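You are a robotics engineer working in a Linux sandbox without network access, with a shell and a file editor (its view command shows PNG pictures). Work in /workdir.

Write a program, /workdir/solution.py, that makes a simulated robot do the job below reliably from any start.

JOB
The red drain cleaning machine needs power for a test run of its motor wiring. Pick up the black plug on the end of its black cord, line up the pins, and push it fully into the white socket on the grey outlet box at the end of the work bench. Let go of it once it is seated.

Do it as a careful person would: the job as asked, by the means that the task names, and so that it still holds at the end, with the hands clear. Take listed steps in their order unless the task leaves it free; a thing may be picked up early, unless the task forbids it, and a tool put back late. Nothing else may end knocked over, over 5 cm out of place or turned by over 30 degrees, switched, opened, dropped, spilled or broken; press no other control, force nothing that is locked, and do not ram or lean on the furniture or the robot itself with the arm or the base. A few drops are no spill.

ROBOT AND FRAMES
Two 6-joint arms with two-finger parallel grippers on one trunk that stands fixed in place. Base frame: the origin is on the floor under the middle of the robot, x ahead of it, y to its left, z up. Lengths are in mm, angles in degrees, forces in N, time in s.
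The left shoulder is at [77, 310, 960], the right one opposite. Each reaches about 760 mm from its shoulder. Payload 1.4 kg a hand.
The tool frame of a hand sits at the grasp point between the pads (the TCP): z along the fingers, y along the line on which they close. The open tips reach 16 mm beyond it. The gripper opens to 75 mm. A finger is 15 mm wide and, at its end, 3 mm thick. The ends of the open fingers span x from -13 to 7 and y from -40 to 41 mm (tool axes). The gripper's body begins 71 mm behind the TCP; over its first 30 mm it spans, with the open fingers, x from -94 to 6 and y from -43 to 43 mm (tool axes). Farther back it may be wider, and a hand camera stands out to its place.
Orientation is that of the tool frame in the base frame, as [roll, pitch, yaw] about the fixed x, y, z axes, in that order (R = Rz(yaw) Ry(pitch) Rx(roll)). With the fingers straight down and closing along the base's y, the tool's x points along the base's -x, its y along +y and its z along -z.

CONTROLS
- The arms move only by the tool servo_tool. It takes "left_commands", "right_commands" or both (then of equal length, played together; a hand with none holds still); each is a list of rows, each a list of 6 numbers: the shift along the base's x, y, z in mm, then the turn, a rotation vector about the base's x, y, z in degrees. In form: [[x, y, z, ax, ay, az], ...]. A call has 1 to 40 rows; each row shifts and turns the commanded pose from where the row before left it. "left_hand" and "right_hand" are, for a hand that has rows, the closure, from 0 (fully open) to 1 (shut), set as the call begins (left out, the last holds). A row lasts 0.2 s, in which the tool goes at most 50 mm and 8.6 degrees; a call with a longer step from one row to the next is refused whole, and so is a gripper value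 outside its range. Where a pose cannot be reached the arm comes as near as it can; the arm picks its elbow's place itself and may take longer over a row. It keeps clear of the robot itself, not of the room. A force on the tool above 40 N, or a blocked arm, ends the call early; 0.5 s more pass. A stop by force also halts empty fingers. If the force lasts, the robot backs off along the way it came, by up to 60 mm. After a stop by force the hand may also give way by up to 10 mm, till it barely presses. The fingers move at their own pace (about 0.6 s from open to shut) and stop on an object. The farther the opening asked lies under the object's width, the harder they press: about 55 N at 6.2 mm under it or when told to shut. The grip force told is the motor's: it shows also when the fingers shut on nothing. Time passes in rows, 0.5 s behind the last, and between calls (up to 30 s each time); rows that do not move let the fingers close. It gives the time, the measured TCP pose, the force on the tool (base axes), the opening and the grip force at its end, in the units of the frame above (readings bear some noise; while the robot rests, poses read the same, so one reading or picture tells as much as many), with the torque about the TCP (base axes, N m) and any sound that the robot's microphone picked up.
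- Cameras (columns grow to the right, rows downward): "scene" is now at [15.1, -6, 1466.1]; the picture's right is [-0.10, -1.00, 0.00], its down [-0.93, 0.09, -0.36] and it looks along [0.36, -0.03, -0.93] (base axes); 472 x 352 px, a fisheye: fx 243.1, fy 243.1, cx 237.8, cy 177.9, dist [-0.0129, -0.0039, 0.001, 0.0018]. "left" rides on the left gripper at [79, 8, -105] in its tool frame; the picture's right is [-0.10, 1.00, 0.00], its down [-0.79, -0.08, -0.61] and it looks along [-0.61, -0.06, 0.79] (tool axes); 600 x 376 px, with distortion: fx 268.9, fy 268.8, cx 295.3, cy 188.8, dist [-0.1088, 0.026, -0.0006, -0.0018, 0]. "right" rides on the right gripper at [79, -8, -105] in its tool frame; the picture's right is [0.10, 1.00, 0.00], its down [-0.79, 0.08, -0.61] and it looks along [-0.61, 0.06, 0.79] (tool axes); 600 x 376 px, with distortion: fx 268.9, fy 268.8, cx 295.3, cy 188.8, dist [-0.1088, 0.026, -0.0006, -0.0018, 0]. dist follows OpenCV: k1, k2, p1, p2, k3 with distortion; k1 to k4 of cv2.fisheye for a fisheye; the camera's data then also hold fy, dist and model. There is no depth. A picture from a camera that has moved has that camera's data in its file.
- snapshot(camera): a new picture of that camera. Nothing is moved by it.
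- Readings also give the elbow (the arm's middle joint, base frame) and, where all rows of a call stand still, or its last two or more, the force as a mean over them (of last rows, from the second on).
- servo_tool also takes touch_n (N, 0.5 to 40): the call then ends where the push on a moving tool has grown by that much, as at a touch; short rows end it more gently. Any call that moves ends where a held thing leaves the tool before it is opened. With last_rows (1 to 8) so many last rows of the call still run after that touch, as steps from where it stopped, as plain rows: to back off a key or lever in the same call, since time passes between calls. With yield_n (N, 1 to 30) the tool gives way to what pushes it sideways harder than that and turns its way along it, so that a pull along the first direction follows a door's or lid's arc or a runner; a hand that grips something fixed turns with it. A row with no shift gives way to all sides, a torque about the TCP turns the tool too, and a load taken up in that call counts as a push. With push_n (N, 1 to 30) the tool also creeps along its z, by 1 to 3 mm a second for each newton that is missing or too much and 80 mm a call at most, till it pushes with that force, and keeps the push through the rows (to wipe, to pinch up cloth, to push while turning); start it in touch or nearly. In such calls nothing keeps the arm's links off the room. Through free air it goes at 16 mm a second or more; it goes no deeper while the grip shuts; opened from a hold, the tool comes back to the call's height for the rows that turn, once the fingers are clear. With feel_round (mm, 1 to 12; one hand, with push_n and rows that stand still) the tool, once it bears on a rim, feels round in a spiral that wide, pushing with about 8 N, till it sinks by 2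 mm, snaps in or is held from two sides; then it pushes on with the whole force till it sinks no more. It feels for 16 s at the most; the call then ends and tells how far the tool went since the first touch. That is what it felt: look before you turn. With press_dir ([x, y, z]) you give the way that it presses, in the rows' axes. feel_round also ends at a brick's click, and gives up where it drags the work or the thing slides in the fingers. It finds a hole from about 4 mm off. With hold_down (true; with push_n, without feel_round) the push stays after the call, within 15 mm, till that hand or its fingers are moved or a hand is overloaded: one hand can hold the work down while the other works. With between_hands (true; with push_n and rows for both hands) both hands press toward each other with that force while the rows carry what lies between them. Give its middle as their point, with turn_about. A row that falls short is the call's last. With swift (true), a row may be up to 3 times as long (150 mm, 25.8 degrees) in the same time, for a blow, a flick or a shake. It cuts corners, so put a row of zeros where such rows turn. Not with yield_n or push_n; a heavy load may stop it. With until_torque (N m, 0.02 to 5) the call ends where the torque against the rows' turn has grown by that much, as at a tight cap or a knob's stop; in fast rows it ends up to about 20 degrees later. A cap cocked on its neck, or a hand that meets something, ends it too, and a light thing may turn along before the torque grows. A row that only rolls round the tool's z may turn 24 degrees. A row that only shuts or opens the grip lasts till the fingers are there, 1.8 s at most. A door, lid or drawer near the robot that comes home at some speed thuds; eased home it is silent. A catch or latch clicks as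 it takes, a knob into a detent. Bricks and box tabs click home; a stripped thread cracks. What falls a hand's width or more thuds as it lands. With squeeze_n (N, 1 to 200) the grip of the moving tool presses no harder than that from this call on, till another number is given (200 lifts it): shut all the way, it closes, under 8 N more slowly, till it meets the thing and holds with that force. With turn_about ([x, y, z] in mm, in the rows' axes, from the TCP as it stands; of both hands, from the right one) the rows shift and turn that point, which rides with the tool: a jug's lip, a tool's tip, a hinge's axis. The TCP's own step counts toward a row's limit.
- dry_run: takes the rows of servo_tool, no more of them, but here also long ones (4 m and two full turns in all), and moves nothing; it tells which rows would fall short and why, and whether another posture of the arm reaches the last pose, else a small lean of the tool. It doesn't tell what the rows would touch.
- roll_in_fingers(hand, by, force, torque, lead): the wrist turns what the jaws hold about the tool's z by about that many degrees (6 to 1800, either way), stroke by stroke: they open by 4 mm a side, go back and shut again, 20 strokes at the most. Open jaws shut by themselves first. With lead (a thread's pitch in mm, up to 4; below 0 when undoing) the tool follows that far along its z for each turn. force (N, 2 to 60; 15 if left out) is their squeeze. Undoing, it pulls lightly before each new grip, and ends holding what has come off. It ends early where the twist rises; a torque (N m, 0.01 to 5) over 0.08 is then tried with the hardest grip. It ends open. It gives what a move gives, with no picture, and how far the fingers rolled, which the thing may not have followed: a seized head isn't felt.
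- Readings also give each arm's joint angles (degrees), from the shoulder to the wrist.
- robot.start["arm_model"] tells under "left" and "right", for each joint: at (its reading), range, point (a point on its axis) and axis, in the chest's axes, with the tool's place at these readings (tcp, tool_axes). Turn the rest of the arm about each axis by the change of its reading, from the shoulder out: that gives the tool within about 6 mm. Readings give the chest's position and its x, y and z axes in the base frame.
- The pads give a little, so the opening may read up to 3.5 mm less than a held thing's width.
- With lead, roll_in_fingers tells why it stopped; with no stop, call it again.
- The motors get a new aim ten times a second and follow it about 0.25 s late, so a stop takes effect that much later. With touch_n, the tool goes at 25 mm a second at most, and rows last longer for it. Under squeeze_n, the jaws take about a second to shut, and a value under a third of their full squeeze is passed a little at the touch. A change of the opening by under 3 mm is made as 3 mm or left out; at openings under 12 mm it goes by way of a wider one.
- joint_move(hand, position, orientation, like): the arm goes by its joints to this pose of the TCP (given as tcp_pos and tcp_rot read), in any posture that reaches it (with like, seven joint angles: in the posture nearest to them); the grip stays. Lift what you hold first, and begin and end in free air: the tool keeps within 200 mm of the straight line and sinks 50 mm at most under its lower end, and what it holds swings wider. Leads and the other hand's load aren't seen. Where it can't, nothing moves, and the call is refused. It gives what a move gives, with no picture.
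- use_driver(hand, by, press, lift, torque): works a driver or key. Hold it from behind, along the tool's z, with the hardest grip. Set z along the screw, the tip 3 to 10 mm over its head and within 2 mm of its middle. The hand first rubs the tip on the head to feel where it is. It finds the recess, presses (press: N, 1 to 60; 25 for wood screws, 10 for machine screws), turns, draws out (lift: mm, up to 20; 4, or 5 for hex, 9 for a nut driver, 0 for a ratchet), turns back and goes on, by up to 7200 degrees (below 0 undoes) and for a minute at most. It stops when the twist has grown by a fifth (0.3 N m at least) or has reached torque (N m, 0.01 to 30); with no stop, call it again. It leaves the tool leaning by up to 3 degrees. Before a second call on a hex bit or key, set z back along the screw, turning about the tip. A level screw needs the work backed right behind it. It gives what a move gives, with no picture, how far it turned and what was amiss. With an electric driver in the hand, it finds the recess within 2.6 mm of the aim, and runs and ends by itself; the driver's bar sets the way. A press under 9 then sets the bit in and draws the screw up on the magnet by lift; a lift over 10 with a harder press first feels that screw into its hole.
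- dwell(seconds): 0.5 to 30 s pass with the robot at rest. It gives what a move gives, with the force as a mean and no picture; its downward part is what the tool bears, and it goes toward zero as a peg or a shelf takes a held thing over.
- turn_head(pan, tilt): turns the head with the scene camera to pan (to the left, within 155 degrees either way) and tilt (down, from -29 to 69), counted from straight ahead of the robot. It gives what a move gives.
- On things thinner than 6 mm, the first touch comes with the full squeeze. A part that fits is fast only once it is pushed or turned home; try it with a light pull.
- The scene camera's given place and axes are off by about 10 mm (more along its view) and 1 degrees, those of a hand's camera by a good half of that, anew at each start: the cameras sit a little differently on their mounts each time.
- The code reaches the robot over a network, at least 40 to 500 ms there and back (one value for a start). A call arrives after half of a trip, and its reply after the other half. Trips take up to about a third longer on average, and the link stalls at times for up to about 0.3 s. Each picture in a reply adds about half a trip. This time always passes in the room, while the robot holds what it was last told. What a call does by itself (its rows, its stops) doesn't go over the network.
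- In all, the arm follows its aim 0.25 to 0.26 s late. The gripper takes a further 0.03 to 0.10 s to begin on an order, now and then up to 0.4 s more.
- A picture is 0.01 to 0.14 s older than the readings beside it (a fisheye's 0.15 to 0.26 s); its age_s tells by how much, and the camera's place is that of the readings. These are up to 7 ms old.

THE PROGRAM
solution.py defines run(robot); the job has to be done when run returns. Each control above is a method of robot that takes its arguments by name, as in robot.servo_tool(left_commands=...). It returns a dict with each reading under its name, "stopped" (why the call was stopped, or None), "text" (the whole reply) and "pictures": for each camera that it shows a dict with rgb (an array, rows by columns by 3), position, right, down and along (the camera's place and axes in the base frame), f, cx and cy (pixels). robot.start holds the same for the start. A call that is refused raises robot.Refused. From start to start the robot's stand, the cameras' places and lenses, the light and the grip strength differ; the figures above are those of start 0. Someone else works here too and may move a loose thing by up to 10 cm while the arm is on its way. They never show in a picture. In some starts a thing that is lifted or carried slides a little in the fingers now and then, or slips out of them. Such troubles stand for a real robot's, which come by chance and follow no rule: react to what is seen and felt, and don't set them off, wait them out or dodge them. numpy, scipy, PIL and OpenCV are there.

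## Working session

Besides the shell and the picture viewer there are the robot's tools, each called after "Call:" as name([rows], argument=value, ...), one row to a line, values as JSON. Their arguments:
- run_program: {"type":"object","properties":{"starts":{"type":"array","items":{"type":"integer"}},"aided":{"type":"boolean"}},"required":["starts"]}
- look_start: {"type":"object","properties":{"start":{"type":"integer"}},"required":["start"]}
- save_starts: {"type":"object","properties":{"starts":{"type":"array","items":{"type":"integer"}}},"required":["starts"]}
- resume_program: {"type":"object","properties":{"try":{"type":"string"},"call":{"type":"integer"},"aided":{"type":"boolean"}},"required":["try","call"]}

Start 0 reads:
clock: 0.0
left_tcp_pos: [267.7, 452.3, 996.4]
left_tcp_rot: [179.4, -0.1, -179.9]
left_wrist_force: [-1.0, 0.2, -0.4]
left_wrist_torque: [0.01, 0.02, -0.01]
left_opening: 74.9
left_finger_force: 0.1
left_joint angles: [-30.8, 4.7, 0.0, 96.0, 79.1, 90.6, -30.7]
left_elbow: [96.0, 321.0, 1223.0]
right_tcp_pos: [308.2, -130.5, 998.9]
right_tcp_rot: [-179.9, 0.5, -179.8]
right_wrist_force: [0.4, -0.2, 0.3]
right_wrist_torque: [-0.04, -0.01, -0.01]
right_opening: 74.9
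right_finger_force: 0.1
right_joint angles: [30.3, 14.3, 0.0, 84.1, 81.3, 90.3, 30.1]
right_elbow: [133.2, -257.2, 1215.9]
chest position: [-0.3, -0.1, 959.9]
chest axes: [[1.0, 0.0002, 0.0], [-0.0002, 1.0, 0.0], [0.0, 0.0, 1.0]]
head pan, tilt: [-5.5, 68.8]
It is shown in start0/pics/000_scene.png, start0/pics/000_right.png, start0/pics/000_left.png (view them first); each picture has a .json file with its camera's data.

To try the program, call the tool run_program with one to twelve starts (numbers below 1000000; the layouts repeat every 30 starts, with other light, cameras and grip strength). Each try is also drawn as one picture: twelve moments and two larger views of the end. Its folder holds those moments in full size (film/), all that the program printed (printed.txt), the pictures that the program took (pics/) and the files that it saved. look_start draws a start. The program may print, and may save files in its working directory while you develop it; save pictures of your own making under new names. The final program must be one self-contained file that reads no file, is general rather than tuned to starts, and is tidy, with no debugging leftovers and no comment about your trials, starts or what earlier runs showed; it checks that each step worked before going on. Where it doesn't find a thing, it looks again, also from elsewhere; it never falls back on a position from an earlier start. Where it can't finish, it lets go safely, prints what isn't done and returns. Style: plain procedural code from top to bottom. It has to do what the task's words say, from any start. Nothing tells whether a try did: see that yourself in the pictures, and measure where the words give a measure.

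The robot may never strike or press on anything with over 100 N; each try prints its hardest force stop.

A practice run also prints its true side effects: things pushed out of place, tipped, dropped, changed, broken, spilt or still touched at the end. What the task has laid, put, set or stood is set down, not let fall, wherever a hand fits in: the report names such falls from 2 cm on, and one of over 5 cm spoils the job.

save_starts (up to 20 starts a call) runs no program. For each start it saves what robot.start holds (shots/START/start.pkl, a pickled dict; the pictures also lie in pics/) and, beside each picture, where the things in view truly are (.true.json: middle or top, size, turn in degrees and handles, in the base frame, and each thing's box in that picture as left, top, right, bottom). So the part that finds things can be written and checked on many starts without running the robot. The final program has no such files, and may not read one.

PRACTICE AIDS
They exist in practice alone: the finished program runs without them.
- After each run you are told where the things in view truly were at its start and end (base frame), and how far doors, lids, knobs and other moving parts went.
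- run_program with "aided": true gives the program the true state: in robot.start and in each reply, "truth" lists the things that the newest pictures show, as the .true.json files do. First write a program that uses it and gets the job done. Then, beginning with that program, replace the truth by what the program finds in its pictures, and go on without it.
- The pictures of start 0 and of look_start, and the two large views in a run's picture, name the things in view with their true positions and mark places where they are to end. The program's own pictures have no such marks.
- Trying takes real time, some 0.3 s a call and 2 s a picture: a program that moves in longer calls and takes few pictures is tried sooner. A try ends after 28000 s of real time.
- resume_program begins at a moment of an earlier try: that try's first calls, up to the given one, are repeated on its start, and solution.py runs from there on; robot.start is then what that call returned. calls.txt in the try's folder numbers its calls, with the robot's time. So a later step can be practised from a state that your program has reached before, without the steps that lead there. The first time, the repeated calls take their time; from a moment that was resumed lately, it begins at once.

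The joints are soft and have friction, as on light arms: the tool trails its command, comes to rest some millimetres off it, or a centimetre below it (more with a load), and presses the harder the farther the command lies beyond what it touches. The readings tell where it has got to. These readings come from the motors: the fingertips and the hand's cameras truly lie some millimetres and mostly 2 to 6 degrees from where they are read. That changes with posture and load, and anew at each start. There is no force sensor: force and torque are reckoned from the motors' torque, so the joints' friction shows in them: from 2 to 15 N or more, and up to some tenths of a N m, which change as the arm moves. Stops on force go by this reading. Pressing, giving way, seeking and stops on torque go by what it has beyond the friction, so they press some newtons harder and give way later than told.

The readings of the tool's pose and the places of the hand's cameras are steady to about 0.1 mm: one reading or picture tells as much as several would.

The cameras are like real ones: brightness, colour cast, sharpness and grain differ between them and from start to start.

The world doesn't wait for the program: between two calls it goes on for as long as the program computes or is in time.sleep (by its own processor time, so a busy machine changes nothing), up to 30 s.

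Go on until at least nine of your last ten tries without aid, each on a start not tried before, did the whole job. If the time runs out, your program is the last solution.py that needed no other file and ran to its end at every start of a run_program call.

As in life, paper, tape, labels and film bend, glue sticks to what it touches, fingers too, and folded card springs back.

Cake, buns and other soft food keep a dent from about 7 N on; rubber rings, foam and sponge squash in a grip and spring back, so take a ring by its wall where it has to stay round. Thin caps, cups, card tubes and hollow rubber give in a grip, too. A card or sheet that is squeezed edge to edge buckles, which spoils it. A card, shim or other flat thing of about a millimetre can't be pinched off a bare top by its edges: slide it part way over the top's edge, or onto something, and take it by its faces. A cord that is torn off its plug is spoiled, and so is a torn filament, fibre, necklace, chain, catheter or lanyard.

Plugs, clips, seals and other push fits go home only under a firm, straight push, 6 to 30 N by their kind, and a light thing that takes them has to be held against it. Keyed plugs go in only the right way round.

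```bash
cd /workdir; ls -laR . | head -50; for f in start0/pics/*.json; do echo $f; cat $f; echo; done
```

```text
.:
total 16
drwxr-xr-x  4 agent agent 4096 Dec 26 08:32 .
drwxr-xr-x 22 root  root  4096 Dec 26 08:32 ..
drwxr-xr-x  2 agent agent 4096 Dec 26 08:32 pics
drwxr-xr-x  3 agent agent 4096 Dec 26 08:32 start0

./pics:
total 8
drwxr-xr-x 2 agent agent 4096 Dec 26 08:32 .
drwxr-xr-x 4 agent agent 4096 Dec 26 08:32 ..

./start0:
total 12
drwxr-xr-x 3 agent agent 4096 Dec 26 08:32 .
drwxr-xr-x 4 agent agent 4096 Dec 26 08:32 ..
drwxr-xr-x 2 agent agent 4096 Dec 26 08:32 pics

./start0/pics:
total 896
drwxr-xr-x 2 agent agent   4096 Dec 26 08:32 .
drwxr-xr-x 3 agent agent   4096 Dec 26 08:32 ..
-rw-r--r-- 1 agent agent    273 Jan  1  1970 000_left.json
-rw-r--r-- 1 agent agent 312062 Jan  1  1970 000_left.png
-rw-r--r-- 1 agent agent    277 Jan  1  1970 000_right.json
-rw-r--r-- 1 agent agent 307862 Jan  1  1970 000_right.png
-rw-r--r-- 1 agent agent    270 Jan  1  1970 000_scene.json
-rw-r--r-- 1 agent agent 266521 Jan  1  1970 000_scene.png
start0/pics/000_left.json
{"position": [186.3, 459.6, 1102.1], "right": [0.0954, 0.9954, 0.0098], "down": [0.7881, -0.0815, 0.61], "along": [0.608, -0.0505, -0.7924], "f": 268.9, "cx": 295.3, "cy": 188.8, "fy": 268.8, "dist": [-0.1088, 0.026, -0.0006, -0.0018, 0], "model": "radial", "age_s": 0.096}
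start0/pics/000_right.json
{"position": [228.5, -138.9, 1103.1], "right": [-0.1014, 0.9948, -0.0033], "down": [0.7813, 0.0817, 0.6187], "along": [0.6159, 0.0601, -0.7855], "f": 268.9, "cx": 295.3, "cy": 188.8, "fy": 268.8, "dist": [-0.1088, 0.026, -0.0006, -0.0018, 0], "model": "radial", "age_s": 0.107}
start0/pics/000_scene.json
{"position": [15.1, -6.0, 1466.1], "right": [-0.0962, -0.9954, 0.0], "down": [-0.9277, 0.0896, -0.3624], "along": [0.3607, -0.0349, -0.932], "f": 243.1, "cx": 237.8, "cy": 177.9, "fy": 243.1, "dist": [-0.0129, -0.0039, 0.001, 0.0018], "model": "fisheye", "age_s": 0.185}
```

View /workdir/start0/pics/000_scene.png

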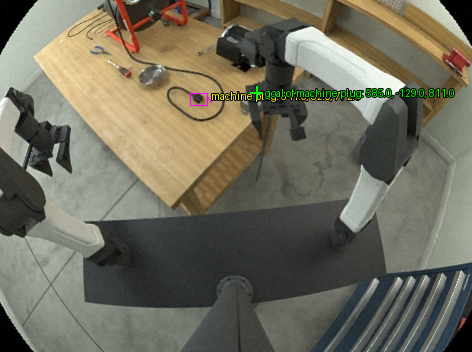

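View /workdir/start0/pics/000_right.png

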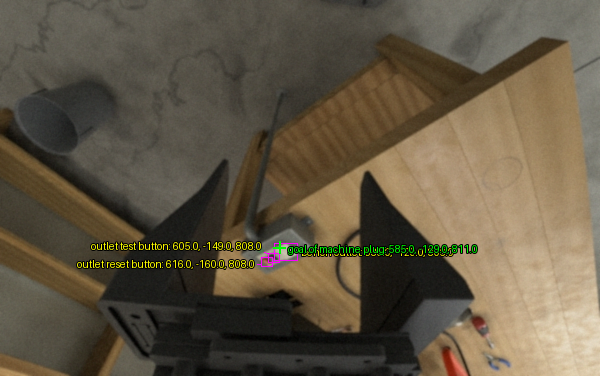

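View /workdir/start0/pics/000_left.png

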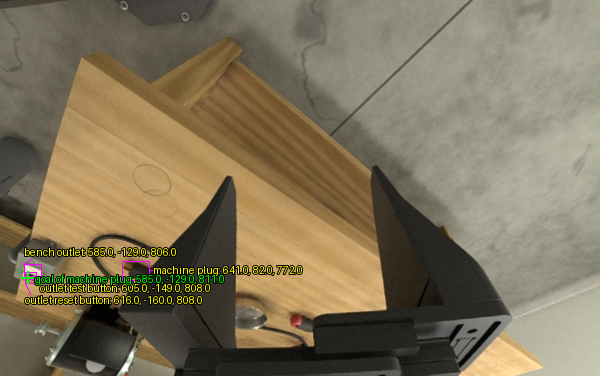

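Call:
save_starts(starts=[0,1,2,3,4,5,6,7,8,9,10,11,12,13,14,15,16,17,18,19])

```text
shots/0: start.pkl, pics/000_scene.true.json, pics/000_right.true.json, pics/000_left.true.json
shots/1: start.pkl, pics/000_scene.true.json, pics/000_right.true.json, pics/000_left.true.json
shots/2: start.pkl, pics/000_scene.true.json, pics/000_right.true.json, pics/000_left.true.json
shots/3: start.pkl, pics/000_scene.true.json, pics/000_right.true.json, pics/000_left.true.json
shots/4: start.pkl, pics/000_scene.true.json, pics/000_right.true.json, pics/000_left.true.json
shots/5: start.pkl, pics/000_scene.true.json, pics/000_right.true.json, pics/000_left.true.json
shots/6: start.pkl, pics/000_scene.true.json, pics/000_right.true.json, pics/000_left.true.json
shots/7: start.pkl, pics/000_scene.true.json, pics/000_right.true.json, pics/000_left.true.json
shots/8: start.pkl, pics/000_scene.true.json, pics/000_right.true.json, pics/000_left.true.json
shots/9: start.pkl, pics/000_scene.true.json, pics/000_right.true.json, pics/000_left.true.json
shots/10: start.pkl, pics/000_scene.true.json, pics/000_right.true.json, pics/000_left.true.json
shots/11: start.pkl, pics/000_scene.true.json, pics/000_right.true.json, pics/000_left.true.json
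shots/12: start.pkl, pics/000_scene.true.json, pics/000_right.true.json, pics/000_left.true.json
shots/13: start.pkl, pics/000_scene.true.json, pics/000_right.true.json, pics/000_left.true.json
shots/14: start.pkl, pics/000_scene.true.json, pics/000_right.true.json, pics/000_left.true.json
shots/15: start.pkl, pics/000_scene.true.json, pics/000_right.true.json, pics/000_left.true.json
shots/16: start.pkl, pics/000_scene.true.json, pics/000_right.true.json, pics/000_left.true.json
shots/17: start.pkl, pics/000_scene.true.json, pics/000_right.true.json, pics/000_left.true.json
shots/18: start.pkl, pics/000_scene.true.json, pics/000_right.true.json, pics/000_left.true.json
shots/19: start.pkl, pics/000_scene.true.json, pics/000_right.true.json, pics/000_left.true.json
```

Call:
look_start(start=1)

```text
clock: 0.0
left_tcp_pos: [299.4, 146.1, 999.0]
left_tcp_rot: [-179.3, 0.3, 179.8]
left_wrist_force: [-0.5, -0.5, 0.0]
left_wrist_torque: [0.0, -0.01, 0.03]
left_opening: 75.0
left_finger_force: 0.0
left_joint angles: [28.3, 10.7, 0.0, 88.6, 80.2, 89.5, 28.1]
left_elbow: [121.1, 267.2, 1219.0]
right_tcp_pos: [261.1, -79.5, 998.4]
right_tcp_rot: [-179.9, 0.2, -179.7]
right_wrist_force: [-0.2, -0.3, -0.4]
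right_wrist_torque: [0.0, 0.02, -0.03]
right_opening: 75.0
right_finger_force: 0.0
right_joint angles: [42.1, 12.7, 0.0, 86.2, 81.0, 90.2, 41.8]
right_elbow: [118.0, -248.0, 1217.1]
chest position: [-0.0, -0.1, 959.9]
chest axes: [[1.0, 0.0, 0.0], [0.0, 1.0, 0.0], [0.0, 0.0, 1.0]]
head pan, tilt: [-6.8, 38.8]
pictures: runs/002_start1/pics/000_scene.png, runs/002_start1/pics/000_right.png, runs/002_start1/pics/000_left.png
```

Call:
save_starts(starts=[20,21,22,23,24,25,26,27,28,29])

```text
shots/20: start.pkl, pics/000_scene.true.json, pics/000_right.true.json, pics/000_left.true.json
shots/21: start.pkl, pics/000_scene.true.json, pics/000_right.true.json, pics/000_left.true.json
shots/22: start.pkl, pics/000_scene.true.json, pics/000_right.true.json, pics/000_left.true.json
shots/23: start.pkl, pics/000_scene.true.json, pics/000_right.true.json, pics/000_left.true.json
shots/24: start.pkl, pics/000_scene.true.json, pics/000_right.true.json, pics/000_left.true.json
shots/25: start.pkl, pics/000_scene.true.json, pics/000_right.true.json, pics/000_left.true.json
shots/26: start.pkl, pics/000_scene.true.json, pics/000_right.true.json, pics/000_left.true.json
shots/27: start.pkl, pics/000_scene.true.json, pics/000_right.true.json, pics/000_left.true.json
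shots/28: start.pkl, pics/000_scene.true.json, pics/000_right.true.json, pics/000_left.true.json
shots/29: start.pkl, pics/000_scene.true.json, pics/000_right.true.json, pics/000_left.true.json
```

```bash
cd /workdir; ls -R shots/0; for f in shots/0/pics/*.true.json; do echo $f; cat $f; echo; done; python3 -c "
import pickle
d=pickle.load(open('shots/0/start.pkl','rb'))
for k,v in d.items():
    if k=='pictures':
        for c,p in v.items(): print(c,{a:(b if a!='rgb' else b.shape) for a,b in p.items()})
    else: print(k,':',v)
"; nproc; free -g; python3 -c "import cv2,scipy,numpy;print(cv2.__version__,scipy.__version__,numpy.__version__)"; pip list 2>/dev/null
```

```text
shots/0:
pics
start.pkl

shots/0/pics:
000_left.json
000_left.png
000_left.true.json
000_right.json
000_right.png
000_right.true.json
000_scene.json
000_scene.png
000_scene.true.json
shots/0/pics/000_left.true.json
{"time_s": 0.0, "things": [{"name": "machine plug", "centre": [641.0, 82.0, 772.0], "size": [30.0, 24.0, 52.0], "yaw": 135.0, "tilt": 90, "foot_top_z": [760.0, 784.0], "box": [122, 261, 149, 280]}, {"name": "bench outlet", "centre": [585.0, -129.0, 806.0], "size": [33.0, 27.0, 5.0], "yaw": -135.0, "tilt": 0, "foot_top_z": [803.0, 808.0], "box": [24, 264, 41, 276]}, {"name": "outlet test button", "centre": [605.0, -149.0, 808.0], "handles": [[605.0, -149.0, 810.0]], "moves": "slides", "axis": [0.0, 0.0, -1.0], "now": -0.0, "shut_open": [0.0, 2.0], "box": [25, 272, 36, 279]}, {"name": "outlet reset button", "centre": [616.0, -160.0, 808.0], "handles": [[616.0, -160.0, 810.0]], "moves": "slides", "axis": [0.0, 0.0, -1.0], "now": -0.0, "shut_open": [0.0, 2.0], "box": [25, 277, 36, 283]}]}
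shots/0/pics/000_right.true.json
{"time_s": 0.0, "things": [{"name": "machine plug", "centre": [641.0, 82.0, 772.0], "size": [30.0, 24.0, 52.0], "yaw": 135.0, "tilt": 90, "foot_top_z": [760.0, 784.0]}, {"name": "bench outlet", "centre": [585.0, -129.0, 806.0], "size": [33.0, 27.0, 5.0], "yaw": -135.0, "tilt": 0, "foot_top_z": [803.0, 808.0], "box": [274, 243, 297, 260]}, {"name": "outlet test button", "centre": [605.0, -149.0, 808.0], "handles": [[605.0, -149.0, 810.0]], "moves": "slides", "axis": [0.0, 0.0, -1.0], "now": -0.0, "shut_open": [0.0, 2.0], "box": [268, 253, 279, 262]}, {"name": "outlet reset button", "centre": [616.0, -160.0, 808.0], "handles": [[616.0, -160.0, 810.0]], "moves": "slides", "axis": [0.0, 0.0, -1.0], "now": -0.0, "shut_open": [0.0, 2.0], "box": [261, 257, 272, 266]}]}
shots/0/pics/000_scene.true.json
{"time_s": 0.0, "things": [{"name": "machine plug", "centre": [641.0, 82.0, 772.0], "size": [30.0, 24.0, 52.0], "yaw": 135.0, "tilt": 90, "foot_top_z": [760.0, 784.0], "box": [190, 93, 207, 105]}, {"name": "bench outlet", "centre": [585.0, -129.0, 806.0], "size": [33.0, 27.0, 5.0], "yaw": -135.0, "tilt": 0, "foot_top_z": [803.0, 808.0]}, {"name": "outlet test button", "centre": [605.0, -149.0, 808.0], "handles": [[605.0, -149.0, 810.0]], "moves": "slides", "axis": [0.0, 0.0, -1.0], "now": -0.0, "shut_open": [0.0, 2.0]}, {"name": "outlet reset button", "centre": [616.0, -160.0, 808.0], "handles": [[616.0, -160.0, 810.0]], "moves": "slides", "axis": [0.0, 0.0, -1.0], "now": -0.0, "shut_open": [0.0, 2.0]}]}
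stopped : None
text : clock: 0.0
left_tcp_pos: [267.7, 452.3, 996.4]
left_tcp_rot: [179.4, -0.1, -179.9]
left_wrist_force: [-1.0, 0.2, -0.4]
left_wrist_torque: [0.01, 0.02, -0.01]
left_opening: 74.9
left_finger_force: 0.1
left_joint angles: [-30.8, 4.7, 0.0, 96.0, 79.1, 90.6, -30.7]
left_elbow: [96.0, 321.0, 1223.0]
right_tcp_pos: [308.2, -130.5, 998.9]
right_tcp_rot: [-179.9, 0.5, -179.8]
right_wrist_force: [0.4, -0.2, 0.3]
right_wrist_torque: [-0.04, -0.01, -0.01]
right_opening: 74.9
right_finger_force: 0.1
right_joint angles: [30.3, 14.3, 0.0, 84.1, 81.3, 90.3, 30.1]
right_elbow: [133.2, -257.2, 1215.9]
chest position: [-0.3, -0.1, 959.9]
chest axes: [[1.0, 0.0002, 0.0], [-0.0002, 1.0, 0.0], [0.0, 0.0, 1.0]]
head pan, tilt: [-5.5, 68.8]
clock : 0.0
left_tcp_pos : [267.7, 452.3, 996.4]
left_tcp_rot : [179.4, -0.1, -179.9]
left_wrist_force : [-1.0, 0.2, -0.4]
left_wrist_torque : [0.01, 0.02, -0.01]
left_opening : 74.9
left_finger_force : 0.1
left_joint angles : [-30.8, 4.7, 0.0, 96.0, 79.1, 90.6, -30.7]
left_elbow : [96.0, 321.0, 1223.0]
right_tcp_pos : [308.2, -130.5, 998.9]
right_tcp_rot : [-179.9, 0.5, -179.8]
right_wrist_force : [0.4, -0.2, 0.3]
right_wrist_torque : [-0.04, -0.01, -0.01]
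right_opening : 74.9
right_finger_force : 0.1
right_joint angles : [30.3, 14.3, 0.0, 84.1, 81.3, 90.3, 30.1]
right_elbow : [133.2, -257.2, 1215.9]
chest position : [-0.3, -0.1, 959.9]
chest axes : [[1.0, 0.0002, 0.0], [-0.0002, 1.0, 0.0], [0.0, 0.0, 1.0]]
head pan, tilt : [-5.5, 68.8]
scene {'position': array([  15.1,   -6. , 1466.1]), 'right': array([-0.0962, -0.9954,  0.    ]), 'down': array([-0.9277,  0.0896, -0.3624]), 'along': array([ 0.3607, -0.0349, -0.932 ]), 'f': 243.1, 'cx': 237.8, 'cy': 177.9, 'fy': 243.1, 'dist': array([-0.0129, -0.0039,  0.001 ,  0.0018]), 'model': 'fisheye', 'age_s': 0.185, 'rgb': (352, 472, 3)}
right {'position': array([ 228.5, -138.9, 1103.1]), 'right': array([-0.1014,  0.9948, -0.0033]), 'down': array([0.7813, 0.0817, 0.6187]), 'along': array([ 0.6159,  0.0601, -0.7855]), 'f': 268.9, 'cx': 295.3, 'cy': 188.8, 'fy': 268.8, 'dist': array([-0.1088,  0.026 , -0.0006, -0.0018,  0.    ]), 'model': 'radial', 'age_s': 0.107, 'rgb': (376, 600, 3)}
left {'position': array([ 186.3,  459.6, 1102.1]), 'right': array([0.0954, 0.9954, 0.0098]), 'down': array([ 0.7881, -0.0815,  0.61  ]), 'along': array([ 0.608 , -0.0505, -0.7924]), 'f': 268.9, 'cx': 295.3, 'cy': 188.8, 'fy': 268.8, 'dist': array([-0.1088,  0.026 , -0.0006, -0.0018,  0.    ]), 'model': 'radial', 'age_s': 0.096, 'rgb': (376, 600, 3)}
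arm_model : {'left': {'at': [-30.83, 4.7, 0.0, 95.96, 79.13, 90.59, -30.74], 'range': [[-148.0, 173.0], [-88.0, 118.0], [0.0, 0.0], [2.0, 175.0], [-88.0, 88.0], [2.0, 178.0], [-118.0, 118.0]], 'point': [[60.0, 300.0, -40.9], [77.2, 310.2, 0.0], [77.2, 310.2, 0.0], [95.8, 321.3, 263.1], [312.0, 450.4, 276.8], [346.2, 470.8, 202.9], [312.2, 450.9, 167.5]], 'axis': [[0.0, 0.0, -1.0], [-0.5125, 0.8587, 0.0], [0.0, 0.0, 0.0], [-0.5125, 0.8587, 0.0], [-0.5125, 0.8587, 0.0], [0.8587, 0.5125, 0.0036], [0.0021, -0.0106, 0.9999]], 'slides': [False, False, False, False, False, False, False], 'tcp': [267.9, 452.2, 36.6], 'tool_axes': [[-1.0, -0.0016, 0.0021], [-0.0015, 0.9999, 0.0106], [-0.0021, 0.0106, -0.9999]]}, 'right': {'at': [30.29, 14.27, 0.0, 84.12, 81.25, 90.32, 30.12], 'range': [[-148.0, 173.0], [-88.0, 118.0], [0.0, 0.0], [2.0, 175.0], [-88.0, 88.0], [2.0, 178.0], [-118.0, 118.0]], 'point': [[60.0, -300.0, -40.9], [77.3, -289.9, 0.0], [77.3, -289.9, 0.0], [133.4, -257.1, 255.9], [350.3, -130.4, 279.5], [384.8, -110.3, 205.7], [351.0, -130.2, 170.2]], 'axis': [[0.0, 0.0, 1.0], [-0.5044, 0.8635, 0.0], [0.0, 0.0, 0.0], [-0.5044, 0.8635, 0.0], [-0.5044, 0.8635, 0.0], [-0.8634, -0.5044, -0.0063], [0.0082, -0.0017, -1.0]], 'slides': [False, False, False, False, False, False, False], 'tcp': [308.1, -130.6, 38.8], 'tool_axes': [[-1.0, -0.0031, -0.0082], [-0.0031, 1.0, -0.0017], [0.0082, -0.0017, -1.0]]}}
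2
               total        used        free      shared  buff/cache   available
Mem:               3           0           3           0           0           3
Swap:              0           0           0
4.12.0 1.16.1 2.3.5
```

```bash
cd /workdir; python3 -c "
import pickle,json
for s in range(30):
    d=pickle.load(open(f'shots/{s}/start.pkl','rb'))
    th={}
    for c in ['scene','left','right']:
        for t in json.load(open(f'shots/{s}/pics/000_{c}.true.json'))['things']:
            th.setdefault(t['name'],t)
    p=th.get('machine plug');o=th.get('bench outlet');b=th.get('outlet test button')
    print(s,'plug',p and (p['centre'],p['yaw'],p['tilt'],p['size']),'out',o and (o['centre'],o['yaw'],o['tilt'],o['size']),b and b['centre'],d['head pan, tilt'],d['left_tcp_pos'],d['right_tcp_pos'], [n for n in th if n not in ('machine plug','bench outlet','outlet test button','outlet reset button')])
"
python3 -c "
import cv2,numpy as np
for k in range(3):
    ims=[cv2.imread(f'shots/{s}/pics/000_scene.png') for s in range(k*12,min(30,k*12+12))]
    while len(ims)<12: ims.append(np.zeros_like(ims[0]))
    for i,im in enumerate(ims): cv2.putText(im,str(k*12+i),(5,25),0,0.8,(0,255,255),2)
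    cv2.imwrite(f'pics/scenes{k}.png',np.vstack([np.hstack(ims[r*4:r*4+4]) for r in range(3)]))
"
```

```text
0 plug ([641.0, 82.0, 772.0], 135.0, 90, [30.0, 24.0, 52.0]) out ([585.0, -129.0, 806.0], -135.0, 0, [33.0, 27.0, 5.0]) [605.0, -149.0, 808.0] [-5.5, 68.8] [267.7, 452.3, 996.4] [308.2, -130.5, 998.9] []
1 plug ([535.0, 117.0, 772.0], 135.0, 90, [30.0, 24.0, 52.0]) out ([479.0, -94.0, 806.0], -135.0, 0, [33.0, 27.0, 5.0]) [499.0, -114.0, 808.0] [-6.8, 38.8] [299.4, 146.1, 999.0] [261.1, -79.5, 998.4] ['new motor box cover']
2 plug ([570.0, 82.0, 772.0], 135.0, 90, [30.0, 24.0, 52.0]) out ([514.0, -129.0, 806.0], -135.0, 0, [33.0, 27.0, 5.0]) [534.0, -149.0, 808.0] [10.4, 53.3] [258.0, 91.3, 998.4] [304.2, -138.5, 998.8] []
3 plug ([605.0, 118.0, 772.0], 135.0, 90, [30.0, 24.0, 52.0]) out ([549.0, -94.0, 806.0], -135.0, 0, [33.0, 27.0, 5.0]) [569.0, -114.0, 808.0] [34.3, 47.7] [258.2, 463.8, 996.7] [305.1, -142.3, 1001.4] []
4 plug ([641.0, 82.0, 772.0], 135.0, 90, [30.0, 24.0, 52.0]) out ([585.0, -129.0, 806.0], -135.0, 0, [33.0, 27.0, 5.0]) [605.0, -149.0, 808.0] [-25.8, 65.2] [308.2, 124.3, 998.7] [295.0, -152.5, 998.3] []
5 plug ([535.0, 118.0, 772.0], 135.0, 90, [30.0, 24.0, 52.0]) out ([479.0, -94.0, 806.0], -135.0, 0, [33.0, 27.0, 5.0]) [499.0, -114.0, 808.0] [8.4, 63.6] [298.4, 146.5, 998.6] [305.4, -133.3, 998.6] ['new motor cord locknut', 'new motor pulley', 'new motor box cover']
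6 plug ([570.0, 82.0, 772.0], 135.0, 90, [30.0, 24.0, 52.0]) out ([514.0, -129.0, 806.0], -135.0, 0, [33.0, 27.0, 5.0]) [534.0, -149.0, 808.0] [-18.3, 35.9] [269.3, 451.7, 995.1] [303.0, -148.4, 1001.6] ['new motor pulley']
7 plug ([605.0, 118.0, 772.0], 135.0, 90, [30.0, 24.0, 52.0]) out ([549.0, -94.0, 806.0], -135.0, 0, [33.0, 27.0, 5.0]) [569.0, -114.0, 808.0] [7.6, 63.8] [258.4, 464.0, 995.5] [258.9, -89.4, 998.1] []
8 plug ([641.0, 82.0, 772.0], 135.0, 90, [30.0, 24.0, 52.0]) out ([585.0, -129.0, 806.0], -135.0, 0, [33.0, 27.0, 5.0]) [605.0, -149.0, 808.0] [-35.3, 48.6] [268.0, 452.7, 995.7] [284.5, -173.3, 998.1] []
9 plug ([535.0, 117.0, 772.0], 135.0, 90, [30.0, 24.0, 52.0]) out ([479.0, -94.0, 806.0], -135.0, 0, [33.0, 27.0, 5.0]) [499.0, -114.0, 808.0] [-22.5, 49.5] [259.8, 467.4, 996.5] [308.8, -124.6, 998.9] ['new motor cord locknut', 'new motor pulley', 'new motor box cover']
10 plug ([570.0, 82.0, 772.0], 135.0, 90, [30.0, 24.0, 52.0]) out ([514.0, -129.0, 806.0], -135.0, 0, [33.0, 27.0, 5.0]) [534.0, -149.0, 808.0] [19.2, 64.2] [309.3, 124.4, 998.9] [290.1, -160.3, 1018.2] []
11 plug ([605.0, 118.0, 772.0], 135.0, 90, [30.0, 24.0, 52.0]) out ([549.0, -94.0, 806.0], -135.0, 0, [33.0, 27.0, 5.0]) [569.0, -114.0, 808.0] [-27.5, 68.8] [299.8, 144.4, 1025.4] [291.8, -157.0, 997.9] []
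12 plug ([641.0, 82.0, 772.0], 135.0, 90, [30.0, 24.0, 52.0]) out ([585.0, -129.0, 806.0], -135.0, 0, [33.0, 27.0, 5.0]) [605.0, -149.0, 808.0] [26.5, 68.8] [311.4, 122.3, 998.8] [307.2, -129.0, 998.7] []
13 plug ([535.0, 117.0, 772.0], 135.0, 90, [30.0, 24.0, 52.0]) out ([479.0, -94.0, 806.0], -135.0, 0, [33.0, 27.0, 5.0]) [499.0, -114.0, 808.0] [10.9, 51.4] [294.2, 159.3, 998.7] [247.9, -116.4, 1024.4] []
14 plug ([570.0, 82.0, 772.0], 135.0, 90, [30.0, 24.0, 52.0]) out ([514.0, -129.0, 806.0], -135.0, 0, [33.0, 27.0, 5.0]) [534.0, -149.0, 808.0] [-28.5, 68.8] [299.3, 145.0, 998.8] [301.3, -142.6, 998.4] ['new motor pulley']
15 plug ([605.0, 117.0, 772.0], 135.0, 90, [30.0, 24.0, 52.0]) out ([549.0, -94.0, 806.0], -135.0, 0, [33.0, 27.0, 5.0]) [569.0, -114.0, 808.0] [-17.4, 58.1] [291.9, 164.9, 998.8] [259.4, -85.4, 998.2] []
16 plug ([535.0, 118.0, 772.0], 135.0, 90, [30.0, 24.0, 52.0]) out ([479.0, -94.0, 806.0], -135.0, 0, [33.0, 27.0, 5.0]) [499.0, -114.0, 808.0] [23.8, 36.3] [260.1, 465.9, 997.8] [309.6, -126.3, 998.3] ['new motor pulley', 'new motor box cover']
17 plug ([570.0, 82.0, 772.0], 135.0, 90, [30.0, 24.0, 52.0]) out ([514.0, -129.0, 806.0], -135.0, 0, [33.0, 27.0, 5.0]) [534.0, -149.0, 808.0] [14.1, 68.8] [307.4, 127.2, 998.7] [285.6, -172.7, 998.7] []
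18 plug ([605.0, 117.0, 772.0], 135.0, 90, [30.0, 24.0, 52.0]) out ([549.0, -94.0, 806.0], -135.0, 0, [33.0, 27.0, 5.0]) [569.0, -114.0, 808.0] [30.0, 60.5] [259.8, 87.4, 1026.1] [259.9, -84.6, 1019.1] []
19 plug ([570.0, 82.0, 772.0], 135.0, 90, [30.0, 24.0, 52.0]) out ([514.0, -129.0, 806.0], -135.0, 0, [33.0, 27.0, 5.0]) [534.0, -149.0, 808.0] [-1.8, 56.7] [271.1, 454.5, 997.2] [286.6, -171.0, 998.4] []
20 plug ([605.0, 118.0, 772.0], 135.0, 90, [30.0, 24.0, 52.0]) out ([549.0, -94.0, 806.0], -135.0, 0, [33.0, 27.0, 5.0]) [569.0, -114.0, 808.0] [31.9, 68.8] [258.6, 463.8, 995.5] [312.7, -117.5, 998.7] []
21 plug ([570.0, 82.0, 772.0], 135.0, 90, [30.0, 24.0, 52.0]) out ([514.0, -129.0, 806.0], -135.0, 0, [33.0, 27.0, 5.0]) [534.0, -149.0, 808.0] [-22.2, 64.8] [268.9, 451.3, 995.5] [298.0, -147.5, 998.1] []
22 plug ([605.0, 118.0, 772.0], 135.0, 90, [30.0, 24.0, 52.0]) out ([549.0, -94.0, 806.0], -135.0, 0, [33.0, 27.0, 5.0]) [569.0, -114.0, 808.0] [-29.2, 57.6] [259.4, 463.1, 997.2] [308.2, -125.4, 998.8] []
23 plug ([570.0, 82.0, 772.0], 135.0, 90, [30.0, 24.0, 52.0]) out ([514.0, -129.0, 806.0], -135.0, 0, [33.0, 27.0, 5.0]) [534.0, -149.0, 808.0] [24.9, 68.8] [304.2, 135.8, 999.0] [285.8, -172.4, 998.6] []
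24 plug ([605.0, 117.0, 772.0], 135.0, 90, [30.0, 24.0, 52.0]) out ([549.0, -94.0, 806.0], -135.0, 0, [33.0, 27.0, 5.0]) [569.0, -114.0, 808.0] [-4.1, 44.8] [294.0, 154.8, 998.5] [242.5, -124.4, 1033.7] []
25 plug ([605.0, 117.0, 772.0], 135.0, 90, [30.0, 24.0, 52.0]) out ([549.0, -94.0, 806.0], -135.0, 0, [33.0, 27.0, 5.0]) [569.0, -114.0, 808.0] [-27.3, 47.5] [293.2, 158.8, 1025.4] [256.9, -91.2, 998.9] []
26 plug ([605.0, 118.0, 772.0], 135.0, 90, [30.0, 24.0, 52.0]) out ([549.0, -94.0, 806.0], -135.0, 0, [33.0, 27.0, 5.0]) [569.0, -114.0, 808.0] [10.9, 66.2] [290.2, 164.1, 998.4] [301.0, -138.1, 997.9] []
27 plug ([605.0, 118.0, 772.0], 135.0, 90, [30.0, 24.0, 52.0]) out ([549.0, -94.0, 806.0], -135.0, 0, [33.0, 27.0, 5.0]) [569.0, -114.0, 808.0] [-4.0, 53.1] [299.6, 151.9, 998.5] [307.4, -125.2, 998.7] []
28 plug ([605.0, 118.0, 772.0], 135.0, 90, [30.0, 24.0, 52.0]) out ([549.0, -94.0, 806.0], -135.0, 0, [33.0, 27.0, 5.0]) [569.0, -114.0, 808.0] [-30.5, 44.3] [258.2, 464.0, 994.7] [248.7, -109.9, 1019.9] []
29 plug ([605.0, 118.0, 772.0], 135.0, 90, [30.0, 24.0, 52.0]) out ([549.0, -94.0, 806.0], -135.0, 0, [33.0, 27.0, 5.0]) [569.0, -114.0, 808.0] [30.9, 50.6] [291.2, 162.6, 998.5] [303.2, -147.7, 1001.9] []
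```

View /workdir/pics/scenes0.png

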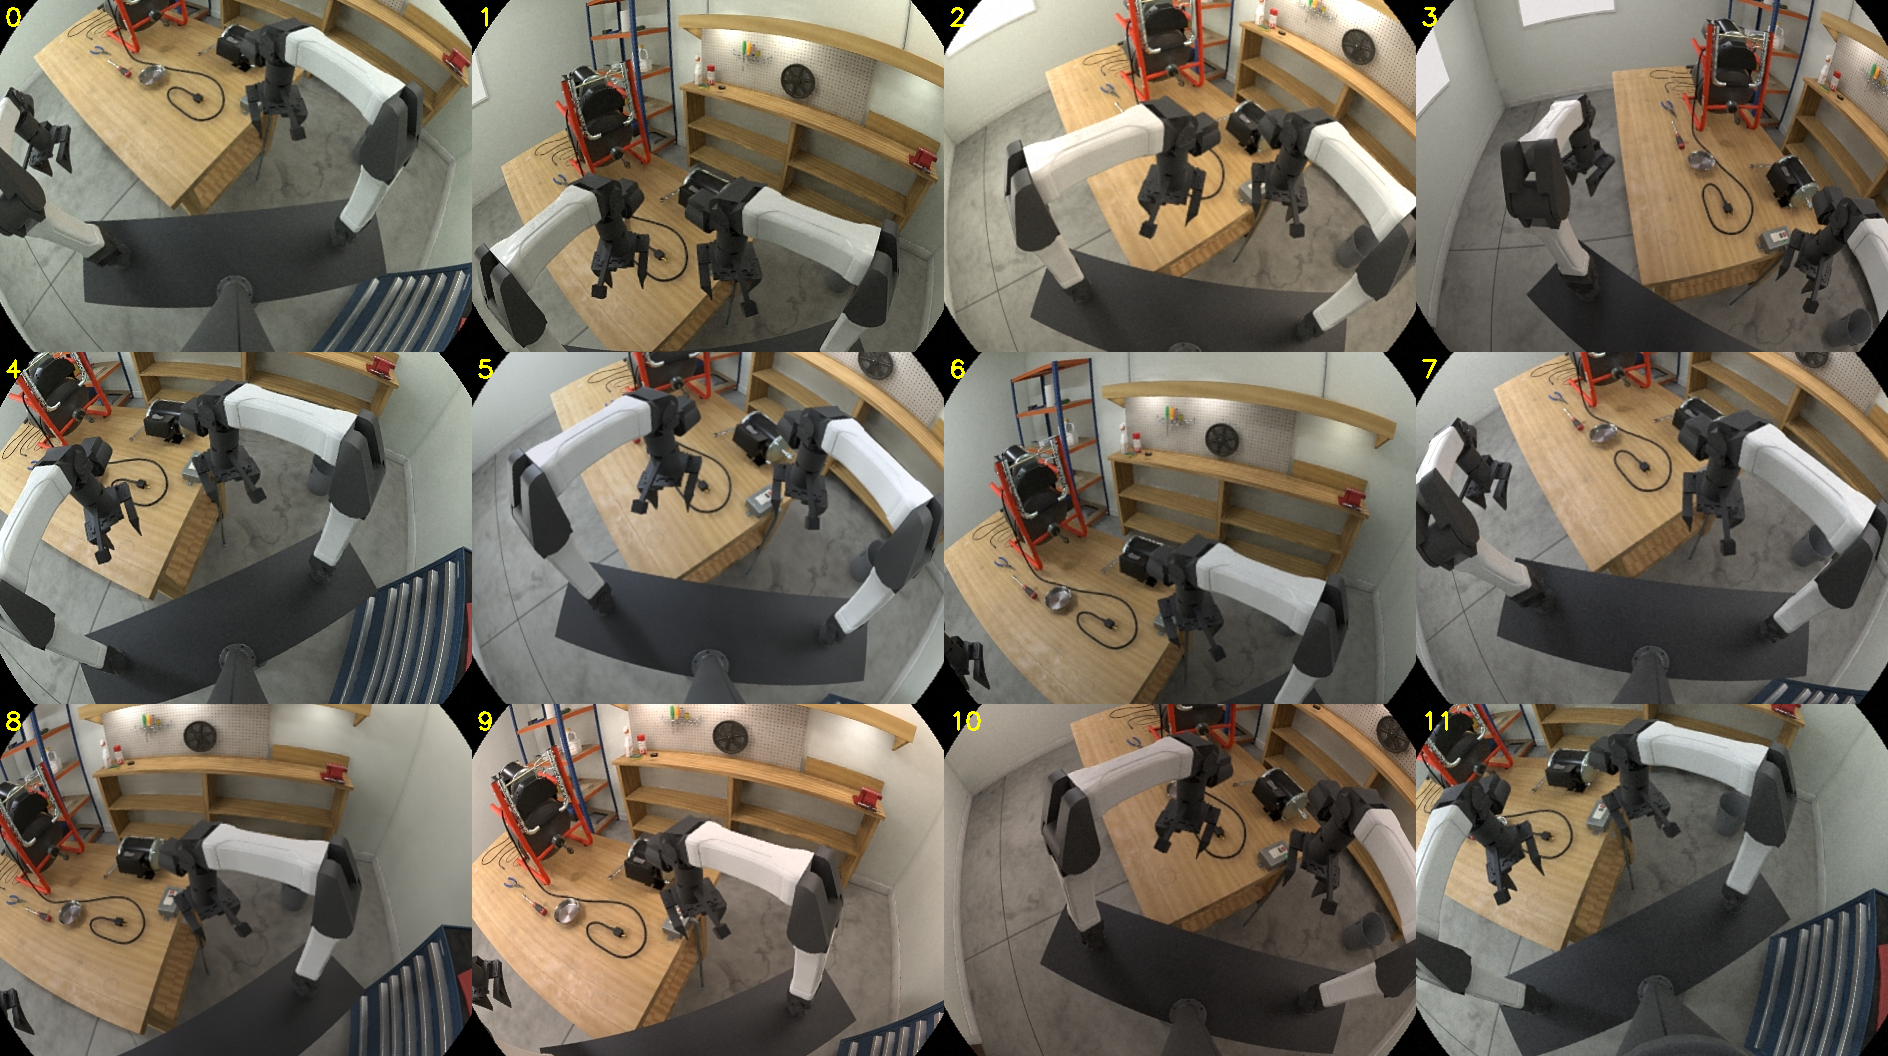

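```bash
mkdir -p /workdir/dev && cd /workdir && cat > dev/lib.py <<'EOF'
import numpy as np, cv2, pickle
from scipy.spatial.transform import Rotation as Rot

def pose(rep, hand):
    return np.array(rep[hand+'_tcp_pos'], float), Rot.from_euler('xyz', rep[hand+'_tcp_rot'], degrees=True).as_matrix()

def unit(v):
    v = np.asarray(v, float); return v/np.linalg.norm(v)

def frame(z, x):
    z = unit(z); x = np.asarray(x, float); x = unit(x - z*(x@z))
    return np.column_stack([x, np.cross(z, x), z])

def rows_to(p0, R0, p1, R1, step=35., turn=7.):
    d = np.asarray(p1)-p0
    w = Rot.from_matrix(R1@R0.T).as_rotvec(degrees=True)
    n = int(max(1, np.ceil(np.linalg.norm(d)/step), np.ceil(np.linalg.norm(w)/turn)))
    return [[*map(float, d/n), *map(float, w/n)] for _ in range(n)]
EOF
cat > dev/e1.py <<'EOF'
def run(robot):
    rep = robot.start
    print(rep.keys())
    th = {t['name']: t for t in rep['truth']} if isinstance(rep['truth'], list) else rep['truth']
    print(th)
    P = np.array(th['machine plug']['centre']); O = np.array(th['bench outlet']['centre'])
    def go(hand, p, R, **kw):
        nonlocal rep
        p0, R0 = pose(rep, hand)
        rows = rows_to(p0, R0, p, R)
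        d = robot.dry_run(**{hand+'_commands': rows})
        print('DRY', d['text'])
        rep = robot.servo_tool(**{hand+'_commands': rows}, **kw)
        p1, R1 = pose(rep, hand)
        print('GO', hand, np.round(p), 'err', np.round(p1-p, 1), np.round(Rot.from_matrix(R1@R.T).as_rotvec(degrees=True), 1), rep['stopped'], list(rep['pictures']))
    down = frame([0, 0, -1], [-1, 0, 0])
    go('right', O+[0, 0, 130], down)
    print(rep['text'])
    s = robot.snapshot(camera='right'); print(s['text'], s.keys())
    go('right', O+[0, 0, 40], down)
    robot.snapshot(camera='right')
    go('right', O+[0, 0, 25], frame([-0.4, 0, -1], [-1, 0, 0]))
    robot.snapshot(camera='right')
    go('right', O+[-100, -100, 180], down)
    go('left', P+[-50, 50, 200], down)
    robot.snapshot(camera='left')
    go('left', P+[0, 0, 50], down)
    robot.snapshot(camera='left')
    go('left', P+[0, 0, 35], frame([0, 0, -1], [-1, -1, 0]))
    robot.snapshot(camera='left')
    go('left', P+[0, 0, 35], frame([0, 0, -1], [-1, 1, 0]))
    robot.snapshot(camera='left')
    go('left', P+[0, 0, 150], down)
    robot.turn_head(pan=0, tilt=55)
    robot.snapshot(camera='scene')
EOF
cat dev/lib.py dev/e1.py > solution.py
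```

```text
(no output)
```

Call:
run_program(starts=[3], aided=true)

```text
start 3: the program ran to its end; ended at 16 s after 27 calls; force stops 0; side effects: none; picture: runs/004_start3/film.png
truly, at the start (base frame, mm): machine plug middle [605.0, 118.0, 772.0], turned 135.0 degrees; bench outlet middle [549.0, -94.0, 806.0], turned -135.0 degrees; outlet test button middle [569.0, -114.0, 808.0], slid to -0.0 (shut 0.0, open 2.0); outlet reset button middle [581.0, -125.0, 808.0], slid to -0.0 (shut 0.0, open 2.0)
truly, at the end (base frame, mm): machine plug middle [605.0, 118.0, 772.0], turned 135.0 degrees; bench outlet middle [549.0, -94.0, 806.0], turned -135.0 degrees; outlet test button middle [569.0, -114.0, 808.0], slid to -0.0 (shut 0.0, open 2.0); outlet reset button middle [581.0, -125.0, 808.0], slid to -0.0 (shut 0.0, open 2.0); machine cord middle [791.0, 272.0, 846.0]; steel parts dish middle [757.0, 311.0, 777.0], turned -135.0 degrees; new motor cord locknut middle [745.0, -71.0, 859.0], turned to 0.0 degrees (shut 0.0, open 3.0); new motor pulley middle [750.0, -190.0, 835.0], turned to 0.0 degrees (shut 0.0, open 360.0); new motor box cover middle [766.0, -17.0, 862.0], turned -135.0 degrees; new motor direction switch middle [795.0, -38.0, 909.0], turned to -0.0 degrees (shut -24.0, open 24.0); new motor middle [829.0, -85.0, 838.0], turned -135.0 degrees
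truly, parts that move: outlet test button slides from 0 (shut) to 2 (open) mm: -0 at the start, -0 to -0 on the way, -0 at the end; outlet reset button slides from 0 (shut) to 2 (open) mm: -0 at the start, -0 to -0 on the way, -0 at the end; new motor pulley turns from 0 (shut) to 360 (open) degrees: 0 at the start, 0 to 0 on the way, 0 at the end; new motor direction switch turns from -24 (shut) to 24 (open) degrees: -0 at the start, -0 to -0 on the way, -0 at the end; new motor cord locknut turns from 0 (shut) to 3 (open) degrees: 0 at the start, 0 to 0 on the way, 0 at the end
(1 is at the shoulder); short by 10.0 mm and 0.0 degrees; no clear posture reaches the last pose from here; it does with the tool turned by [11.0, -11.0, 0.0] degrees about the base axes)
GO right [549. -94. 846.] err [-92.5 -18.1  89.7] [ 0.1 -0.8  0. ] None []
DRY right hand would fall short: row 1, 2, 3, 4, 5 (row 1: joint 4 at its end (1 is at the shoulder); short by 26.0 mm and 4.0 degrees; no clear posture reaches the last pose from here)
GO right [549. -94. 831.] err [-90.6 -17.8 103.9] [  0.4 -22.9  -0.3] None []
DRY right hand would fall short: row 2, 3 (row 2: joint 4 at its end (1 is at the shoulder); short by 22.0 mm and 1.0 degrees; no clear posture reaches the last pose from here; it does with the tool turned by [15.0, 0.0, 0.0] degrees about the base axes)
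GO right [ 449. -194.  986.] err [  5.1  44.1 -40.9] [-0.1  0.  -0.1] None []
DRY left hand would fall short: row 8, 9, 10, 11, 12 (row 8: joint 4 at its end (1 is at the shoulder); short by 12.0 mm and 0.0 degrees; no clear posture reaches the last pose from here; it does with the tool turned by [0.0, -30.0, 0.0] degrees about the base axes)
GO left [555. 168. 972.] err [-109.9  107.     9.5] [-0.1 -0.6 -0.1] None []
DRY left hand would fall short: row 3, 4, 5, 6, 7, 8 (row 3: joint 4 at its end (1 is at the shoulder); short by 35.0 mm and 0.0 degrees; no clear posture reaches the last pose from here; it does with the tool turned by [0.0, -30.0, 0.0] degrees about the base axes)
GO left [605. 118. 822.] err [-121.2  118.   118.6] [-0.1 -0.4 -0.2] None []
DRY left hand would fall short: row 2, 3, 4, 5, 6, 7 (row 2: joint 4 at its end (1 is at the shoulder); short by 31.0 mm and 6.0 degrees; no clear posture reaches the last pose from here; it does with the tool turned by [-21.0, -21.0, 0.0] degrees about the base axes)
GO left [605. 118. 807.] err [-104.6  101.   114.3] [  0.2  -1.1 -38.5] None []
DRY left hand would fall short: row 1, 2, 3, 4, 5, 6, 7, 8 (row 1: joint 4 at its end (1 is at the shoulder); short by 12.0 mm and 3.0 degrees; no clear posture reaches the last pose from here; it does with the tool turned by [0.0, -30.0, 0.0] degrees about the base axes)
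GO left [605. 118. 807.] err [-98.5  96.  105.8] [-0.8 -1.3 48.8] None []
DRY left hand would fall short: row 1, 2, 3, 4 (row 1: joint 4 at its end (1 is at the shoulder); short by 33.0 mm and 1.0 degrees; no clear posture reaches the last pose from here)
GO left [605. 118. 922.] err [-98.7  94.   -9.8] [-0.3 -1.5  3.6] None []
```

```bash
cd /workdir; head -c 5000 runs/004_start3/printed.txt; ls runs/004_start3 runs/004_start3/pics; cat runs/004_start3/calls.txt | head -30
```

```text
dict_keys(['stopped', 'text', 'clock', 'left_tcp_pos', 'left_tcp_rot', 'left_wrist_force', 'left_wrist_torque', 'left_opening', 'left_finger_force', 'left_joint angles', 'left_elbow', 'right_tcp_pos', 'right_tcp_rot', 'right_wrist_force', 'right_wrist_torque', 'right_opening', 'right_finger_force', 'right_joint angles', 'right_elbow', 'chest position', 'chest axes', 'head pan, tilt', 'truth', 'pictures', 'arm_model'])
{'machine plug': {'name': 'machine plug', 'centre': [605.0, 118.0, 772.0], 'size': [30.0, 24.0, 52.0], 'yaw': 135.0, 'tilt': 90, 'foot_top_z': [760.0, 784.0]}, 'bench outlet': {'name': 'bench outlet', 'centre': [549.0, -94.0, 806.0], 'size': [33.0, 27.0, 5.0], 'yaw': -135.0, 'tilt': 0, 'foot_top_z': [803.0, 808.0]}, 'outlet test button': {'name': 'outlet test button', 'centre': [569.0, -114.0, 808.0], 'handles': [[569.0, -114.0, 810.0]], 'moves': 'slides', 'axis': [0.0, 0.0, -1.0], 'now': -0.0, 'shut_open': [0.0, 2.0]}, 'outlet reset button': {'name': 'outlet reset button', 'centre': [581.0, -125.0, 808.0], 'handles': [[581.0, -125.0, 810.0]], 'moves': 'slides', 'axis': [0.0, 0.0, -1.0], 'now': -0.0, 'shut_open': [0.0, 2.0]}}
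DRY right hand would fall short: row 5, 6, 7, 8 (row 5: joint 4 at its end (1 is at the shoulder); short by 34.0 mm and 0.0 degrees; no clear posture reaches the last pose from here; it does with the tool turned by [21.0, -21.0, 0.0] degrees about the base axes)
GO right [549. -94. 936.] err [-124.9  -23.3   34.3] [ 0.3 -1.2 -0.1] None []
clock: 1.8
left_tcp_pos: [258.3, 463.8, 996.7]
left_tcp_rot: [179.3, -0.2, -179.8]
left_wrist_force: [-0.1, -0.1, -0.5]
left_wrist_torque: [0.04, 0.04, -0.02]
left_opening: 75.0
left_finger_force: 0.2
left_joint angles: [-33.8, 4.2, 0.0, 96.4, 79.1, 90.6, -33.6]
left_elbow: [93.0, 321.9, 1223.0]
right_tcp_pos: [424.1, -117.3, 970.3]
right_tcp_rot: [179.7, 1.2, 179.9]
right_wrist_force: [-6.2, -1.7, -3.6]
right_wrist_torque: [-0.03, -0.03, -0.02]
right_opening: 75.0
right_finger_force: 0.1
right_joint angles: [24.2, 41.8, 0.0, 49.4, 87.6, 90.3, 24.3]
right_elbow: [239.0, -219.9, 1156.9]
right hand out of reach, approached as far as the arm can: row 5 (row 5: joint 4 at its end (1 is at the shoulder); short by 33.0 mm and 0.0 degrees)
right joints allow a turn about the tool's z of: [90.0, -20.0]
chest position: [0.0, -0.1, 960.1]
chest axes: [[1.0, 0.0, 0.0], [0.0, 1.0, 0.0], [0.0, 0.0, 1.0]]
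head pan, tilt: [34.3, 47.7]
taken dict_keys(['stopped', 'text', 'taken', 'truth', 'pictures'])
DRY right hand would fall short: row 2, 3, 4, 5, 6 (row 2: joint 4 at its end (1 is at the shoulder); short by 10.0 mm and 0.0 degrees; no clear posture reaches the last pose from here; it does with the tool turned by [11.0, -11.0, 0.0] degrees about the base axes)
GO right [549. -94. 846.] err [-92.5 -18.1  89.7] [ 0.1 -0.8  0. ] None []
DRY right hand would fall short: row 1, 2, 3, 4, 5 (row 1: joint 4 at its end (1 is at the shoulder); short by 26.0 mm and 4.0 degrees; no clear posture reaches the last pose from here)
GO right [549. -94. 831.] err [-90.6 -17.8 103.9] [  0.4 -22.9  -0.3] None []
DRY right hand would fall short: row 2, 3 (row 2: joint 4 at its end (1 is at the shoulder); short by 22.0 mm and 1.0 degrees; no clear posture reaches the last pose from here; it does with the tool turned by [15.0, 0.0, 0.0] degrees about the base axes)
GO right [ 449. -194.  986.] err [  5.1  44.1 -40.9] [-0.1  0.  -0.1] None []
DRY left hand would fall short: row 8, 9, 10, 11, 12 (row 8: joint 4 at its end (1 is at the shoulder); short by 12.0 mm and 0.0 degrees; no clear posture reaches the last pose from here; it does with the tool turned by [0.0, -30.0, 0.0] degrees about the base axes)
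GO left [555. 168. 972.] err [-109.9  107.     9.5] [-0.1 -0.6 -0.1] None []
DRY left hand would fall short: row 3, 4, 5, 6, 7, 8 (row 3: joint 4 at its end (1 is at the shoulder); short by 35.0 mm and 0.0 degrees; no clear posture reaches the last pose from here; it does with the tool turned by [0.0, -30.0, 0.0] degrees about the base axes)
GO left [605. 118. 822.] err [-121.2  118.   118.6] [-0.1 -0.4 -0.2] None []
DRY left hand would fall short: row 2, 3, 4, 5, 6, 7 (row 2: joint 4 at its end (1 is at the shoulder); short by 31.0 mm and 6.0 degrees; no clear posture reaches the last pose from here; it does with the tool turned by [-21.0, -21.0, 0.0] degrees about the base axes)
GO left [605. 118. 807.] err [-104.6  101.   114.3] [  0.2  -1.1 -38.5] None []
DRY left hand would fall short: row 1, 2, 3, 4, 5, 6, 7, 8 (row 1: joint 4 at its end (1 is at the shoulder); short by 12.0 mm and 3.0 degrees; no clear posture reaches the last pose from here; it does with the tool turned by [0.0, -30.0, 0.0] degrees about the base axes)
GO left [605. 118. 807.] err [-98.5  96.  105.8] [-0.8 -1.3 48.8] None []
DRY left hand would fall short: row 1, 2, 3, 4 (row 1: joint 4 at its end (1 is at the shoulder); short by 33.0 mm and 1.0 degrees; no clear posture reaches the last pose from heruns/004_start3:
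calls.txt
film
film.png
pics
printed.txt
solution.py

runs/004_start3/pics:
000_left.json
000_left.png
000_right.json
000_right.png
000_scene.json
000_scene.png
003_right.json
003_right.png
006_right.json
006_right.png
009_right.json
009_right.png
015_left.json
015_left.png
018_left.json
018_left.png
022_left.json
022_left.png
025_left.json
025_left.png
029_scene.json
029_scene.png
1 0.1 s dry_run
2 1.8 s servo_tool
3 1.9 s snapshot
4 2.2 s dry_run
5 3.2 s servo_tool
6 3.4 s snapshot
7 3.6 s dry_run
8 4.5 s servo_tool
9 4.6 s snapshot
10 4.9 s dry_run
11 5.9 s servo_tool
12 6.1 s dry_run
13 8.3 s servo_tool
14 8.5 s snapshot
15 8.7 s dry_run
16 10.0 s servo_tool
17 10.1 s snapshot
18 10.3 s dry_run
19 11.4 s servo_tool
20 11.6 s snapshot
21 11.8 s dry_run
22 12.7 s servo_tool
23 12.8 s snapshot
24 13.1 s dry_run
25 14.0 s servo_tool
26 15.5 s turn_head
27 15.7 s snapshot
```

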